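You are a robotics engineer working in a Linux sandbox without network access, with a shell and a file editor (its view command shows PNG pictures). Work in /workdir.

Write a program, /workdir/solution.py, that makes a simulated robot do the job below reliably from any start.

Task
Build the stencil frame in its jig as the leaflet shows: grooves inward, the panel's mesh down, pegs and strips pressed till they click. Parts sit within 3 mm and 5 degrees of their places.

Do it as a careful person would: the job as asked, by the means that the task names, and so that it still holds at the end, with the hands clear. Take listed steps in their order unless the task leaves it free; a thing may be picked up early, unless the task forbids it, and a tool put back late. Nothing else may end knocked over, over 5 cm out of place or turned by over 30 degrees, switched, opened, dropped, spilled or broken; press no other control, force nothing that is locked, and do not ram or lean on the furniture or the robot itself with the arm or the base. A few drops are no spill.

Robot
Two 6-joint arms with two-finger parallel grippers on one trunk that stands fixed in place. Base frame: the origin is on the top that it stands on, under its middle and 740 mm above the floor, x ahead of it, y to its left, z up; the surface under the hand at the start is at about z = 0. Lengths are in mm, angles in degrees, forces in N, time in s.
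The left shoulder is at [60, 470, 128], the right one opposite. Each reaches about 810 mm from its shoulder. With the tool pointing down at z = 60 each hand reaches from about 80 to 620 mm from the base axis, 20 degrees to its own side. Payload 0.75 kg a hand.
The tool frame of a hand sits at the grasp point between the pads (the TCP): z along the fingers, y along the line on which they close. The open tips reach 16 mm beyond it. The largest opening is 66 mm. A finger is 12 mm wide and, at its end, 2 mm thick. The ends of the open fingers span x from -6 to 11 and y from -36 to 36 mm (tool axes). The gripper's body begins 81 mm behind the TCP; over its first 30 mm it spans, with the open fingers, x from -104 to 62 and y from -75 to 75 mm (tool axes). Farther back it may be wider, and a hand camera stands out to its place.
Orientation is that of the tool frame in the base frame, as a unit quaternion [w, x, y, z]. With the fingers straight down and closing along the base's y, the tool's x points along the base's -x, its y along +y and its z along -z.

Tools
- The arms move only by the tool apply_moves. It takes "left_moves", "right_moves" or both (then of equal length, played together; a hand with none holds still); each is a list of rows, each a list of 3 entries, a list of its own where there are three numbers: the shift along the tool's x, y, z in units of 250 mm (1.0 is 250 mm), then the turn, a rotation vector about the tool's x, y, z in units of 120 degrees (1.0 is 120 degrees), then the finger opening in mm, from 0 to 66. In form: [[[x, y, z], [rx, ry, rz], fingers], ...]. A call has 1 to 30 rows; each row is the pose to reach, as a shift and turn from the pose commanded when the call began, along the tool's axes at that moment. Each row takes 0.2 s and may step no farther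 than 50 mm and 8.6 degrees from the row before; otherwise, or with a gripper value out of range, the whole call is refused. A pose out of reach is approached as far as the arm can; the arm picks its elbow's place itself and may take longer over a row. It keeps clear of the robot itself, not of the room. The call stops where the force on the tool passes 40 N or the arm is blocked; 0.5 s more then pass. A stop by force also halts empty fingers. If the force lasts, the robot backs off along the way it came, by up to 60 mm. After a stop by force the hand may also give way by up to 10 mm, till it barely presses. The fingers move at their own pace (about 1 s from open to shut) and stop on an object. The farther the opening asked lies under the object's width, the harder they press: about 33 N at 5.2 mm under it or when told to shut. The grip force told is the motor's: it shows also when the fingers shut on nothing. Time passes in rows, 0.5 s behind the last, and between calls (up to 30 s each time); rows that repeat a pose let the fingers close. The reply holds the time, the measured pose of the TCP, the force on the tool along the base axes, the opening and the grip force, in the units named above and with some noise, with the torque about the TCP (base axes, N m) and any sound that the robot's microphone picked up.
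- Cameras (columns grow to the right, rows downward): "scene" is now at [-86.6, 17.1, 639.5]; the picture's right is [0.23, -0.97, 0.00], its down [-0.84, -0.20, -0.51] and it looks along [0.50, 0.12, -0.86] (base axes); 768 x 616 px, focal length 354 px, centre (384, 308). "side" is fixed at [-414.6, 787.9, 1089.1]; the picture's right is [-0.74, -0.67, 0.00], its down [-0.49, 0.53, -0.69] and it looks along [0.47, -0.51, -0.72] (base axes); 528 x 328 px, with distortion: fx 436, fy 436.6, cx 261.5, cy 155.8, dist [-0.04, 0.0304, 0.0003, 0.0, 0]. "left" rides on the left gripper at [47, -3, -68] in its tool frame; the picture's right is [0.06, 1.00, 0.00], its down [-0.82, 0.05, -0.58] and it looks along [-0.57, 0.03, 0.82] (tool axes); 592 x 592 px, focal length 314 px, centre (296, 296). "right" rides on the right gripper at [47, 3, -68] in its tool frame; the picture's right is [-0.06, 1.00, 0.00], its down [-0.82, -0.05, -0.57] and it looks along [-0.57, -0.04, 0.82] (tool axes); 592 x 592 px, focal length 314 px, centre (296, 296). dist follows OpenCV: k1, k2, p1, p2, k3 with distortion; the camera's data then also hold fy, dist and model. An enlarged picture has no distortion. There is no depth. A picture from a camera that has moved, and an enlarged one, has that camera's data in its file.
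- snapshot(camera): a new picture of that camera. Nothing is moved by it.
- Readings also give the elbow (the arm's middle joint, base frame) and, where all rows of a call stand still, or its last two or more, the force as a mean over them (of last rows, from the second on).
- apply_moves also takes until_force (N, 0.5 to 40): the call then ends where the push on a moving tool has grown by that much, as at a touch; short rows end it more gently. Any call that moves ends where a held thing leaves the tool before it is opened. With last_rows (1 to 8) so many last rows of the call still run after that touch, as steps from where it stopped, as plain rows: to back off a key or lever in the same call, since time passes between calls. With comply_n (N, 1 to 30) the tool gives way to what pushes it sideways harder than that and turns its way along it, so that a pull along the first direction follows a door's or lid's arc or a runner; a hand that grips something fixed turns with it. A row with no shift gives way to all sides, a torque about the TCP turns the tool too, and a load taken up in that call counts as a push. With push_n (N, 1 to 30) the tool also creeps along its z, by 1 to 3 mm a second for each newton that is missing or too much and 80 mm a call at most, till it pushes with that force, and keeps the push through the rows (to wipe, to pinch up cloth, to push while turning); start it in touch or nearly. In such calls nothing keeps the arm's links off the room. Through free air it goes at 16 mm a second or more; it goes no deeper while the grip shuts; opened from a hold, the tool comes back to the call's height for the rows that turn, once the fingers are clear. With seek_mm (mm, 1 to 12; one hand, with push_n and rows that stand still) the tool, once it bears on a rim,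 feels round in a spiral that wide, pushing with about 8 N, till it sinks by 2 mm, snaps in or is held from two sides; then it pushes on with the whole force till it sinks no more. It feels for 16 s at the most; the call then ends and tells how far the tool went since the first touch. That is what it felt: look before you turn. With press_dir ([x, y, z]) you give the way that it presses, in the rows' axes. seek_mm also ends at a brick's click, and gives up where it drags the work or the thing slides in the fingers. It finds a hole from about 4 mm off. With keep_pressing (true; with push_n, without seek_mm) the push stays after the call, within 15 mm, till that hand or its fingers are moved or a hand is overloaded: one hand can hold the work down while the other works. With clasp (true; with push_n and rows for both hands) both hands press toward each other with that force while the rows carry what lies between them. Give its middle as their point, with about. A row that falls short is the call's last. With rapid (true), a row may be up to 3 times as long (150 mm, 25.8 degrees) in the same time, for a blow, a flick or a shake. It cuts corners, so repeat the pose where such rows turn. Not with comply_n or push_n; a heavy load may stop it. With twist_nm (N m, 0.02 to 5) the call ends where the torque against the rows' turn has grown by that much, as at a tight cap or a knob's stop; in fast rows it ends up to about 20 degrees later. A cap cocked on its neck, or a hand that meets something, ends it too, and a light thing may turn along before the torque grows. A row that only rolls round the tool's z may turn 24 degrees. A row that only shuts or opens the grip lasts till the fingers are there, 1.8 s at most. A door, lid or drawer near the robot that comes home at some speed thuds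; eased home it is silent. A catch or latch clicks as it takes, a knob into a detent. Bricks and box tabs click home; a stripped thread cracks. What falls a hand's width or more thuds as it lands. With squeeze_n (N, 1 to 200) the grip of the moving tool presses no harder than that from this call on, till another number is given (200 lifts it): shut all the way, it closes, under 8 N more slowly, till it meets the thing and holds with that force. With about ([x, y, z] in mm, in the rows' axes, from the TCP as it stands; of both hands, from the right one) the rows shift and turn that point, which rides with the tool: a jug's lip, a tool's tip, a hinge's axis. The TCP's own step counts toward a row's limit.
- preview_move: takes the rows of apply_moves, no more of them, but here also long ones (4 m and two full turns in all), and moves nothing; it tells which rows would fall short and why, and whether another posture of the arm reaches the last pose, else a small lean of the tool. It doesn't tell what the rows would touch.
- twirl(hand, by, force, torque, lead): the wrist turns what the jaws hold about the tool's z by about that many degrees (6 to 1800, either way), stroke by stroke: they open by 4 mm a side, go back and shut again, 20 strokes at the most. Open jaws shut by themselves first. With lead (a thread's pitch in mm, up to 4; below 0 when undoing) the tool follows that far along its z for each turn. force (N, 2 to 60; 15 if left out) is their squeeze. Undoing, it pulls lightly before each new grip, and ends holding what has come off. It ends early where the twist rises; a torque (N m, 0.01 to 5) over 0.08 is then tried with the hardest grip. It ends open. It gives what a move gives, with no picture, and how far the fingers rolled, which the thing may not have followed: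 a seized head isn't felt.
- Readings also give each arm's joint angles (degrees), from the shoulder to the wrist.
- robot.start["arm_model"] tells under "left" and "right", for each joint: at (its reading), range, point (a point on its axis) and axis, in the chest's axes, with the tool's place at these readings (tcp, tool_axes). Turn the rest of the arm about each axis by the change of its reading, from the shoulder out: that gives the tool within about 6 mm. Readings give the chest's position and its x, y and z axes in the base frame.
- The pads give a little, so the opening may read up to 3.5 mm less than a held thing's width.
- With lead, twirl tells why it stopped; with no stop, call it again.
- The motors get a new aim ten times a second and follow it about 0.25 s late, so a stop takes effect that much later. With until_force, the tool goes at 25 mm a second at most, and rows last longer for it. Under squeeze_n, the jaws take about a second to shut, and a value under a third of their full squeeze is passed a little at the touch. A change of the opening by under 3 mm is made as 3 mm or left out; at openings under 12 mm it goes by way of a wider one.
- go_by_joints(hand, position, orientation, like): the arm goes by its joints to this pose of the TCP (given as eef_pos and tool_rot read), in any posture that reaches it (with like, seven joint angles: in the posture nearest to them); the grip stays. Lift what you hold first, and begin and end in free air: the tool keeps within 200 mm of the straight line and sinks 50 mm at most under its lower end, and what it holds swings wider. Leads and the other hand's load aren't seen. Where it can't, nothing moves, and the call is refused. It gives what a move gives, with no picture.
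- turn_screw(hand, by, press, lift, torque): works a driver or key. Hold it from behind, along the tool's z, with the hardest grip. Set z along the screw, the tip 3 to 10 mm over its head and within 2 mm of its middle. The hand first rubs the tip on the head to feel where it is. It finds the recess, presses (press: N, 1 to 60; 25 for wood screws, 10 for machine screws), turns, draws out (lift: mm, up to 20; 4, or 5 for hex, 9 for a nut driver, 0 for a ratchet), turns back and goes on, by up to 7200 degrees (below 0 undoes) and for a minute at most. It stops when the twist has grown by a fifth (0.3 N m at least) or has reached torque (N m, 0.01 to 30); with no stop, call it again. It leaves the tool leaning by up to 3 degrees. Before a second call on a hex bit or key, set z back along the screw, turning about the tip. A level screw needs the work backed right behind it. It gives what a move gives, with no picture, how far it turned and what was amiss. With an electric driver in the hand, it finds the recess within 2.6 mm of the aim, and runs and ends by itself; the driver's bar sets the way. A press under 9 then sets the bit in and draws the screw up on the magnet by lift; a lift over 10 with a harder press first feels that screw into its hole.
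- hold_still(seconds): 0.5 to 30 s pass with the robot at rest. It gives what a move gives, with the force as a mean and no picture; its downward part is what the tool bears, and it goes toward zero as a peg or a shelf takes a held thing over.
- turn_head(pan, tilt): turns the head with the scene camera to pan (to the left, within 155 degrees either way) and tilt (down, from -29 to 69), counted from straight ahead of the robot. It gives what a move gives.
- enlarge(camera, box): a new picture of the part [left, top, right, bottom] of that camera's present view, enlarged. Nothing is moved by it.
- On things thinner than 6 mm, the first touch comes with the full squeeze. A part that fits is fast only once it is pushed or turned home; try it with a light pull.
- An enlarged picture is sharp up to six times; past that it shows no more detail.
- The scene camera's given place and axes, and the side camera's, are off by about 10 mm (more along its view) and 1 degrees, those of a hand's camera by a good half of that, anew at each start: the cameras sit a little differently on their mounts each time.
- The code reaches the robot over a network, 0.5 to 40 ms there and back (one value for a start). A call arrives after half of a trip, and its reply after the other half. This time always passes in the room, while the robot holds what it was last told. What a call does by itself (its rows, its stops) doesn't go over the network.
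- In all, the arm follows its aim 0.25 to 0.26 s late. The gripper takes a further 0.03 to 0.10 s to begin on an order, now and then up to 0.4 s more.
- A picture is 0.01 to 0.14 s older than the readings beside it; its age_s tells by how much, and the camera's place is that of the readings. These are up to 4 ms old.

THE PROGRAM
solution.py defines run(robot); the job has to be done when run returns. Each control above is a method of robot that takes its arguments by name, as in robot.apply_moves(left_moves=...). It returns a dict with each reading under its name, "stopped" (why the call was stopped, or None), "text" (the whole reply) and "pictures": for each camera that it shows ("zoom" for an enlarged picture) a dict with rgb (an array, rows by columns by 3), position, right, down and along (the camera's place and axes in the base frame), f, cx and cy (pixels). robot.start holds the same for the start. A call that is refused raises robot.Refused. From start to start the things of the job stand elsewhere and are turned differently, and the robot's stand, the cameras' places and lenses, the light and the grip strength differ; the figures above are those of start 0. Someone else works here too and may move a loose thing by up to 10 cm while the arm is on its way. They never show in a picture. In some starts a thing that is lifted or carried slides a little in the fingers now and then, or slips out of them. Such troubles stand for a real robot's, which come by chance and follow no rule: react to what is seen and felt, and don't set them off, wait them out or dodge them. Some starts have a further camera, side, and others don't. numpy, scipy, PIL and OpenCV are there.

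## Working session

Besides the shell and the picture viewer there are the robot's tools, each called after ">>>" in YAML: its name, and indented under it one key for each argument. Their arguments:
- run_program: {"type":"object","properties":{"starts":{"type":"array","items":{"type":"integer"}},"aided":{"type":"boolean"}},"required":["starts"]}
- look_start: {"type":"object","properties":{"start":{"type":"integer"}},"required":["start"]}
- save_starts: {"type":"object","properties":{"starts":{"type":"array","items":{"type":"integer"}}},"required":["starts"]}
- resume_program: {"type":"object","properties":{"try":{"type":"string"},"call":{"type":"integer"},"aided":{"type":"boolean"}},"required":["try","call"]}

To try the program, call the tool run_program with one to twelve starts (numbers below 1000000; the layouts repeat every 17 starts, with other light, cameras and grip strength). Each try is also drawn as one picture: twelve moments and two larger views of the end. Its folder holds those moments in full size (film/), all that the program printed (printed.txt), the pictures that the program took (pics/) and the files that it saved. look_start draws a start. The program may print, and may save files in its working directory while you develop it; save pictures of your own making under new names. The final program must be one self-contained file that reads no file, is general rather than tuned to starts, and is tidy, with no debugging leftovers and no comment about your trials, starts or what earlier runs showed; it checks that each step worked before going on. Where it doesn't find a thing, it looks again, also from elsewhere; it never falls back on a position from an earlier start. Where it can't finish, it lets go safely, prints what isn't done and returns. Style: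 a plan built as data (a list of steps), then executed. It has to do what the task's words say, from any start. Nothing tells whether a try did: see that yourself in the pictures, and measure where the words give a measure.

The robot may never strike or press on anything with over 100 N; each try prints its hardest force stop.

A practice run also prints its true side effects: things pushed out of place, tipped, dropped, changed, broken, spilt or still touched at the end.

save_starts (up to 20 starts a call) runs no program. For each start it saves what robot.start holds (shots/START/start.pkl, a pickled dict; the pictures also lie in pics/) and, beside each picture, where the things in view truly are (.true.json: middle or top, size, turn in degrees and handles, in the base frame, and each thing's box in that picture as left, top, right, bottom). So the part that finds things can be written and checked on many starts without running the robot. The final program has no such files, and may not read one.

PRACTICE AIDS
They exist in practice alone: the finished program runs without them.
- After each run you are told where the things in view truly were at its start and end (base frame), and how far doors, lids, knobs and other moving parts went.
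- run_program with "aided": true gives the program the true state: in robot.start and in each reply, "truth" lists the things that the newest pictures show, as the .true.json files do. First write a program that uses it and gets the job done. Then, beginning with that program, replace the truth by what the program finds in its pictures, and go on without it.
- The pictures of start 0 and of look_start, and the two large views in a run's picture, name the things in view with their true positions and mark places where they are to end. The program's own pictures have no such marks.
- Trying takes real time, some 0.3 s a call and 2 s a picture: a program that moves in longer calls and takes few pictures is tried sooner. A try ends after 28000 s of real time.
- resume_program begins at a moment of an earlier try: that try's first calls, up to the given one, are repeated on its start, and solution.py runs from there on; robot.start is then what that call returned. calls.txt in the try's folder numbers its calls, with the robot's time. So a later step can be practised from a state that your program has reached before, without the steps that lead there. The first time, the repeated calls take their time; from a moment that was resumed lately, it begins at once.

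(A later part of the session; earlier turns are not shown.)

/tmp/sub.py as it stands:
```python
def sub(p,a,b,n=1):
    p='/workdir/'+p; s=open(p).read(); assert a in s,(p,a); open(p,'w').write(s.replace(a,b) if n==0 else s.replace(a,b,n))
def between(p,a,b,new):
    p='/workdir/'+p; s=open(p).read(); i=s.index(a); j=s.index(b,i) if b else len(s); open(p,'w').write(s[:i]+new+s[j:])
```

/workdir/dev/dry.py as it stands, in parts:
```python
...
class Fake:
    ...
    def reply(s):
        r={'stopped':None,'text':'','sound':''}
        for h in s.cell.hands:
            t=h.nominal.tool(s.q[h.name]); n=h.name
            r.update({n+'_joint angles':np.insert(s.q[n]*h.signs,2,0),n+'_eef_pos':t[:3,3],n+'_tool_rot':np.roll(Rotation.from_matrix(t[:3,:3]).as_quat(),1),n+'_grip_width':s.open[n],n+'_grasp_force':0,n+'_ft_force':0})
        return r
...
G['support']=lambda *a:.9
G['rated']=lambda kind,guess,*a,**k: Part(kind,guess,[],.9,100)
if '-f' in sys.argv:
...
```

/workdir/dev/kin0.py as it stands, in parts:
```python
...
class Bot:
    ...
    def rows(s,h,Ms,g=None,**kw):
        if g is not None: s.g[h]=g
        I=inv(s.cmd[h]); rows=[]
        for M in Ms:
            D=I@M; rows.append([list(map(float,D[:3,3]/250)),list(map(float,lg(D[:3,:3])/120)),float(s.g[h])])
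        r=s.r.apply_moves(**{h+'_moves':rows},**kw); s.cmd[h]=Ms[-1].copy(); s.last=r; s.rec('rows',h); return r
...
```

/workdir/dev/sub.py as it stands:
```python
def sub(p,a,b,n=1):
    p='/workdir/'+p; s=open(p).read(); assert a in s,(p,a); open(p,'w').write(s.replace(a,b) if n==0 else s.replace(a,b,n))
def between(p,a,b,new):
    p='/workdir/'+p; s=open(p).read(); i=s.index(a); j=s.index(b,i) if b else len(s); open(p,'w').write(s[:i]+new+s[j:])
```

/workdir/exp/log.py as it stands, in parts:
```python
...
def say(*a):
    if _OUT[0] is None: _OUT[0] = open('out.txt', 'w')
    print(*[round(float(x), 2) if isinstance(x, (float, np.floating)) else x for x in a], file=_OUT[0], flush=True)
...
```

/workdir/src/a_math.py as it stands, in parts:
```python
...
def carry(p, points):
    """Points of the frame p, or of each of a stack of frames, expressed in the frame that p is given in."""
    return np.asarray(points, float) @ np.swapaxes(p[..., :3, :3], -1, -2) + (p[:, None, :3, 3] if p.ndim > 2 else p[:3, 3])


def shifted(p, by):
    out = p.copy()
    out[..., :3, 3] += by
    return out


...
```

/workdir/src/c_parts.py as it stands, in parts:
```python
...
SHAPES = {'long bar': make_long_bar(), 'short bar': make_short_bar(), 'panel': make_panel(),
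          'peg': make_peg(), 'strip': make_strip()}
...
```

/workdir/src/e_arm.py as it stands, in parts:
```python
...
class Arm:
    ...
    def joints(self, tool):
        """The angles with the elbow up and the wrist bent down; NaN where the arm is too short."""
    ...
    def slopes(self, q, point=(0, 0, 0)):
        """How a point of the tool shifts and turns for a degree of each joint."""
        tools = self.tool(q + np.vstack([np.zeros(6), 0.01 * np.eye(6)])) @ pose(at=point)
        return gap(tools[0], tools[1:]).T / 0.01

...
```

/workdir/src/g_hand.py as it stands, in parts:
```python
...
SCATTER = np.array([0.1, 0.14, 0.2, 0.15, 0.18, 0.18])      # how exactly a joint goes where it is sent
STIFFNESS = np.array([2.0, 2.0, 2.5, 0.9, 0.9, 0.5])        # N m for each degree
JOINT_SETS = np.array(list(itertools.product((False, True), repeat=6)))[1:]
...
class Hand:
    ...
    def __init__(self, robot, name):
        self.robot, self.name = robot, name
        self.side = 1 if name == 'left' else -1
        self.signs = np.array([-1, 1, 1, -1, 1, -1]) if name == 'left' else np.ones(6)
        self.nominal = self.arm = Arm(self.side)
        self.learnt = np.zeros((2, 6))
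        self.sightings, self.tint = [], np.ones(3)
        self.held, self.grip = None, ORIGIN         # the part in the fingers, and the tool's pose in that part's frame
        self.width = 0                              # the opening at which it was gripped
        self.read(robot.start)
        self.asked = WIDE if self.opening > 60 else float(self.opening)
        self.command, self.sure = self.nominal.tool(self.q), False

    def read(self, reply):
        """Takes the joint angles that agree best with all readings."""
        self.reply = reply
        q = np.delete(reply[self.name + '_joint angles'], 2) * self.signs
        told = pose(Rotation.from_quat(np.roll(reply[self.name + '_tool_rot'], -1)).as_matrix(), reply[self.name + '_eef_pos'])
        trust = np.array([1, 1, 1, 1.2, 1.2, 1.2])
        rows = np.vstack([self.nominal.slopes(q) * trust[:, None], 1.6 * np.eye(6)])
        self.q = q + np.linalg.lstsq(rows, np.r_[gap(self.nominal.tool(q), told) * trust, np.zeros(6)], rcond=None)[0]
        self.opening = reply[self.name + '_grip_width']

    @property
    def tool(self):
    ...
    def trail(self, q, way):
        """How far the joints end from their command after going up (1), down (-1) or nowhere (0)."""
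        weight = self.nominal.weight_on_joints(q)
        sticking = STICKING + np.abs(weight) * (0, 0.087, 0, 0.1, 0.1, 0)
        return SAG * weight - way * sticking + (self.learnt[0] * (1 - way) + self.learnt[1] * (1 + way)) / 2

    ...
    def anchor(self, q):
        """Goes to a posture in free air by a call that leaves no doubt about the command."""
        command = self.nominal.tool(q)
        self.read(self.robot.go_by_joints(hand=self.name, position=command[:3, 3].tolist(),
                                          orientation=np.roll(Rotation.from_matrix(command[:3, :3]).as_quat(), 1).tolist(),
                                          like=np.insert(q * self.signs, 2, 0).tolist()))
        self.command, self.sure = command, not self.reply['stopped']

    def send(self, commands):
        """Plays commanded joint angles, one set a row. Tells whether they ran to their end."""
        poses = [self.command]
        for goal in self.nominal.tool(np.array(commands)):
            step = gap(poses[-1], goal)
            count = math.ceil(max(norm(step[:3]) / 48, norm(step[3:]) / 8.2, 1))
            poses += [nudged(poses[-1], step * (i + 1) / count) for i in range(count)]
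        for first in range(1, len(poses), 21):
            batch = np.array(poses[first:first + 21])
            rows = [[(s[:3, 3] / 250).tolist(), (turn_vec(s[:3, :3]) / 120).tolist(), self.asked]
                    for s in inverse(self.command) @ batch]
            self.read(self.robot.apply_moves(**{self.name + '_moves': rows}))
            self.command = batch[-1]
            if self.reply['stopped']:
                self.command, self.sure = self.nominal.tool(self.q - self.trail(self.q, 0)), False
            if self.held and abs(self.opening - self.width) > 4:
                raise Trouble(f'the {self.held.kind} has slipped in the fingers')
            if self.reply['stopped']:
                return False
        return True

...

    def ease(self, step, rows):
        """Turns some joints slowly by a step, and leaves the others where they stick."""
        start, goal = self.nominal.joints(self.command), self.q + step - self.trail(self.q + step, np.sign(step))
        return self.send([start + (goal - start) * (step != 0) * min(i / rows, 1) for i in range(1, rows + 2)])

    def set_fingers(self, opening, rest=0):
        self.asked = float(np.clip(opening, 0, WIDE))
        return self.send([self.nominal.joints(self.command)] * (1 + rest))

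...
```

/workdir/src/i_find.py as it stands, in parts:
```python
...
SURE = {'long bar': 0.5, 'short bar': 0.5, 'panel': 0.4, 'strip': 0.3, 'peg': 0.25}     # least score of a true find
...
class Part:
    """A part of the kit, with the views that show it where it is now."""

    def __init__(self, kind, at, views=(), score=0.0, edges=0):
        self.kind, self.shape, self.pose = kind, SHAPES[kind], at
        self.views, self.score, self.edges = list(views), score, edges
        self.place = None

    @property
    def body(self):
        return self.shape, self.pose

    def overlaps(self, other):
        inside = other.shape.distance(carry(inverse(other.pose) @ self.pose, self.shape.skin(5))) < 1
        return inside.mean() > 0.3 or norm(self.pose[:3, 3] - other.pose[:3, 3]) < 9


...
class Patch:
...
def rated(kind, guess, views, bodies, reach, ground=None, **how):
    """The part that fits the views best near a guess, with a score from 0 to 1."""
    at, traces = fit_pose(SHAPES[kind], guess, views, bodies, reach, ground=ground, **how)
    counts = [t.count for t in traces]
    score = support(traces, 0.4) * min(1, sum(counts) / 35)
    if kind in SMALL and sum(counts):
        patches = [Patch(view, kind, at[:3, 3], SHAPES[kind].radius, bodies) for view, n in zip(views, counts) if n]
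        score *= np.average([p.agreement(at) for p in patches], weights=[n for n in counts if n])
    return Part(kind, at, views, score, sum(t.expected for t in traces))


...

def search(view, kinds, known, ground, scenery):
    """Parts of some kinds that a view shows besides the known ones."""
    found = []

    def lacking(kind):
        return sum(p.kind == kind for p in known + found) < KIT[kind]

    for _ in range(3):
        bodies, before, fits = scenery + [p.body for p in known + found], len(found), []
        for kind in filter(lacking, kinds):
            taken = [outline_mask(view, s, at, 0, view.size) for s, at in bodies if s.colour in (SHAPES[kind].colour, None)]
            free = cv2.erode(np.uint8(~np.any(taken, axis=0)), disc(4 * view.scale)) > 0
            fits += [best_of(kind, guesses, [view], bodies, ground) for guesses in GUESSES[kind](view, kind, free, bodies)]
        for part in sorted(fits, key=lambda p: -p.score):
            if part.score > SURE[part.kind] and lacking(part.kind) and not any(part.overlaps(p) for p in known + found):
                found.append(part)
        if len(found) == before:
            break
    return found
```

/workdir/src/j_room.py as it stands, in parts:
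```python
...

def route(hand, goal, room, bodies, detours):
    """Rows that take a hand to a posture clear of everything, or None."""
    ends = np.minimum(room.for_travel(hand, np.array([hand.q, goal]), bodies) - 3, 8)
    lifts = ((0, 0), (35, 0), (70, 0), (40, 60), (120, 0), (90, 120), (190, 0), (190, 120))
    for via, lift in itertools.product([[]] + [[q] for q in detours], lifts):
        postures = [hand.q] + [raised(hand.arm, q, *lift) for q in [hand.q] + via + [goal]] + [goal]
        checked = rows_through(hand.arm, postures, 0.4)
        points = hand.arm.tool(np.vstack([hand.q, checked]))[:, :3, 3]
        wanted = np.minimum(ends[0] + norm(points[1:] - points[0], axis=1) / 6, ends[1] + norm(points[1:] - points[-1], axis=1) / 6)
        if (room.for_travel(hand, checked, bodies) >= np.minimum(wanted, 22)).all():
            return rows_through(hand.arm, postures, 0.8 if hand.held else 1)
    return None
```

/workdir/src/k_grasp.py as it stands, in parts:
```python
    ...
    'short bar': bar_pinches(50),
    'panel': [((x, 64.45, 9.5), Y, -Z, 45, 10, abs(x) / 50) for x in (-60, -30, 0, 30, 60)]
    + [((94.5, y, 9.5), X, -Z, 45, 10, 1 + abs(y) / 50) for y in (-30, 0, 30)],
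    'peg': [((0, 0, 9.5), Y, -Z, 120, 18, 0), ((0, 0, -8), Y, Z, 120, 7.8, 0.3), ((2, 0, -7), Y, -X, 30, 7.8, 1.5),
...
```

```bash
cd /workdir && python3 - <<'E'
import sys; sys.path.insert(0,'dev')
from sub import *
# ---- hand
sub('src/g_hand.py',"STIFFNESS = np.array([2.0, 2.0, 2.5, 0.9, 0.9, 0.5])        # N m for each degree","STIFFNESS = np.array([3.3, 3.3, 4.1, 1.5, 1.5, 0.8])        # N m for each degree")
sub('src/g_hand.py',"        self.width = 0                              # the opening at which it was gripped\n","        self.width = 0                              # the opening at which it was gripped\n        self.clicked = False\n")
sub('src/g_hand.py',"        self.opening = reply[self.name + '_grip_width']\n","        self.opening = reply[self.name + '_grip_width']\n        self.clicked |= any(word in str(reply.get('heard')) for word in ('snap', 'click'))\n")
sub('src/g_hand.py','''    def send(self, commands):''','''    def make_sure(self):
        if not self.sure:
            self.anchor(self.q - self.trail(self.q, 0))

    def send(self, commands):''')
between('src/g_hand.py','    def ease(self','    def set_fingers','''    def creep(self, command, rows):
        """Changes the commanded joint angles evenly over some rows."""
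        start = self.nominal.joints(self.command)
        return self.send([start + (command - start) * min(i / rows, 1) for i in range(1, rows + 2)])

    def ease(self, step, rows):
        """Turns some joints slowly by a step, and leaves the others where they stick."""
        goal = self.q + step - self.trail(self.q + step, np.sign(step))
        return self.creep(np.where(step != 0, goal, self.nominal.joints(self.command)), rows)

    def bear_down(self, tool, point, forces, lowest):
        """Pushes down with a point of the tool, harder and harder, till something clicks or the point is low enough."""
        for force in forces:
            astray = carry(self.tool, point) - carry(tool, point)
            aim = self.arm.joints(shifted(tool, np.r_[astray[:2] / 2, min(astray[2], 0)]))
            bend = -np.radians(self.arm.slopes(aim, point)[2]) * force * (180 / math.pi) ** 2 / 1000 / STIFFNESS
            before = carry(self.tool, point)[2]
            went = self.creep(aim + bend - self.trail(aim, np.clip(bend / 0.2, -1, 1)), 3)
            say('    push', self.name, force, carry(self.tool, point) - (*carry(tool, point)[:2], lowest), self.reply[self.name + '_ft_force'], self.clicked)
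            if not went:
                return before
            if self.clicked or carry(self.tool, point)[2] < lowest:
                break
        reached = carry(self.tool, point)[2]
        self.creep(self.q - self.trail(self.q, 0), 2)
        return reached

''')
sub('src/g_hand.py',"bend = -np.radians(self.arm.slopes(aim, point)[2]) * force * (180 / math.pi) ** 2 / 1000 / STIFFNESS","bend = -np.degrees(self.arm.slopes(aim, point)[2]) / 1000 * force / STIFFNESS")
sub('src/g_hand.py','''"""Pushes down with a point of the tool, harder and harder, till something clicks or the point is low enough."""''','''"""Pushes a point of the tool down, ever harder, till it clicks or is low enough. Gives the height reached."""''')
# ---- grasp
sub('src/k_grasp.py',"""[((x, 64.45, 9.5), Y, -Z, 45, 10, abs(x) / 50) for x in (-60, -30, 0, 30, 60)]
    + [((94.5, y, 9.5), X, -Z, 45, 10, 1 + abs(y) / 50)""","""[((x, 64.25, 8), Y, -Z, 45, 10.5, abs(x) / 50) for x in (-60, -30, 0, 30, 60)]
    + [((94.25, y, 8), X, -Z, 45, 10.5, 1 + abs(y) / 50)""")
# ---- room
sub('src/j_room.py','''def route(hand, goal, room, bodies, detours):
    """Rows that take a hand to a posture clear of everything, or None."""''','''def route(hand, goal, room, bodies, detours, least_lift):
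    """Rows that take a hand to a posture clear of everything, or None."""''')
sub('src/j_room.py',"    lifts = ((0, 0), (35, 0), (70, 0), (40, 60), (120, 0), (90, 120), (190, 0), (190, 120))\n","    lifts = [lift for lift in ((0, 0), (35, 0), (70, 0), (40, 60), (120, 0), (90, 120), (190, 0), (190, 120)) if lift[0] >= least_lift]\n")
sub('src/j_room.py',"np.minimum(wanted, 22)","np.minimum(wanted, 25)")
# ---- find
sub('src/i_find.py','''    """A part of the kit, with the views that show it where it is now."""

    def __init__(self, kind, at, views=(), score=0.0, edges=0):
        self.kind, self.shape, self.pose = kind, SHAPES[kind], at
        self.views, self.score, self.edges = list(views), score, edges
        self.place = None
''','''    """A part of the kit, and how well it was seen."""

    def __init__(self, kind, at, score=0.0, edges=0):
        self.kind, self.shape, self.pose = kind, SHAPES[kind], at
        self.score, self.edges = score, edges
        self.place = None       # the number of its place in the frame, once it is in it
        self.home = False       # whether it has clicked
        self.tries = 0          # how often it was seated or pressed in vain
''')
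sub('src/i_find.py',"Part(kind, at, views, score,","Part(kind, at, score,")
sub('src/i_find.py','''def search(view, kinds, known, ground, scenery):
    """Parts of some kinds that a view shows besides the known ones."""''','''def search(view, kinds, known, ground, scenery, phantoms=()):
    """Parts of some kinds that a view shows besides the known ones, but not where two phantoms were seen."""''')
sub('src/i_find.py','''            if part.score > SURE[part.kind] and lacking(part.kind) and not any(part.overlaps(p) for p in known + found):
''','''            if (part.score > SURE[part.kind] and lacking(part.kind) and not any(part.overlaps(p) for p in known + found)
                    and sum(p.kind == part.kind and part.overlaps(p) for p in phantoms) < 2):
''')
E
sed -i 's/Part(kind,guess,\[\],.9,100)/Part(kind,guess,.9,100)/' dev/dry.py
python3 -c "
import cv2; print(cv2.__version__, hasattr(cv2,'createLineSegmentDetector'))"
```

```text
4.12.0 True
```

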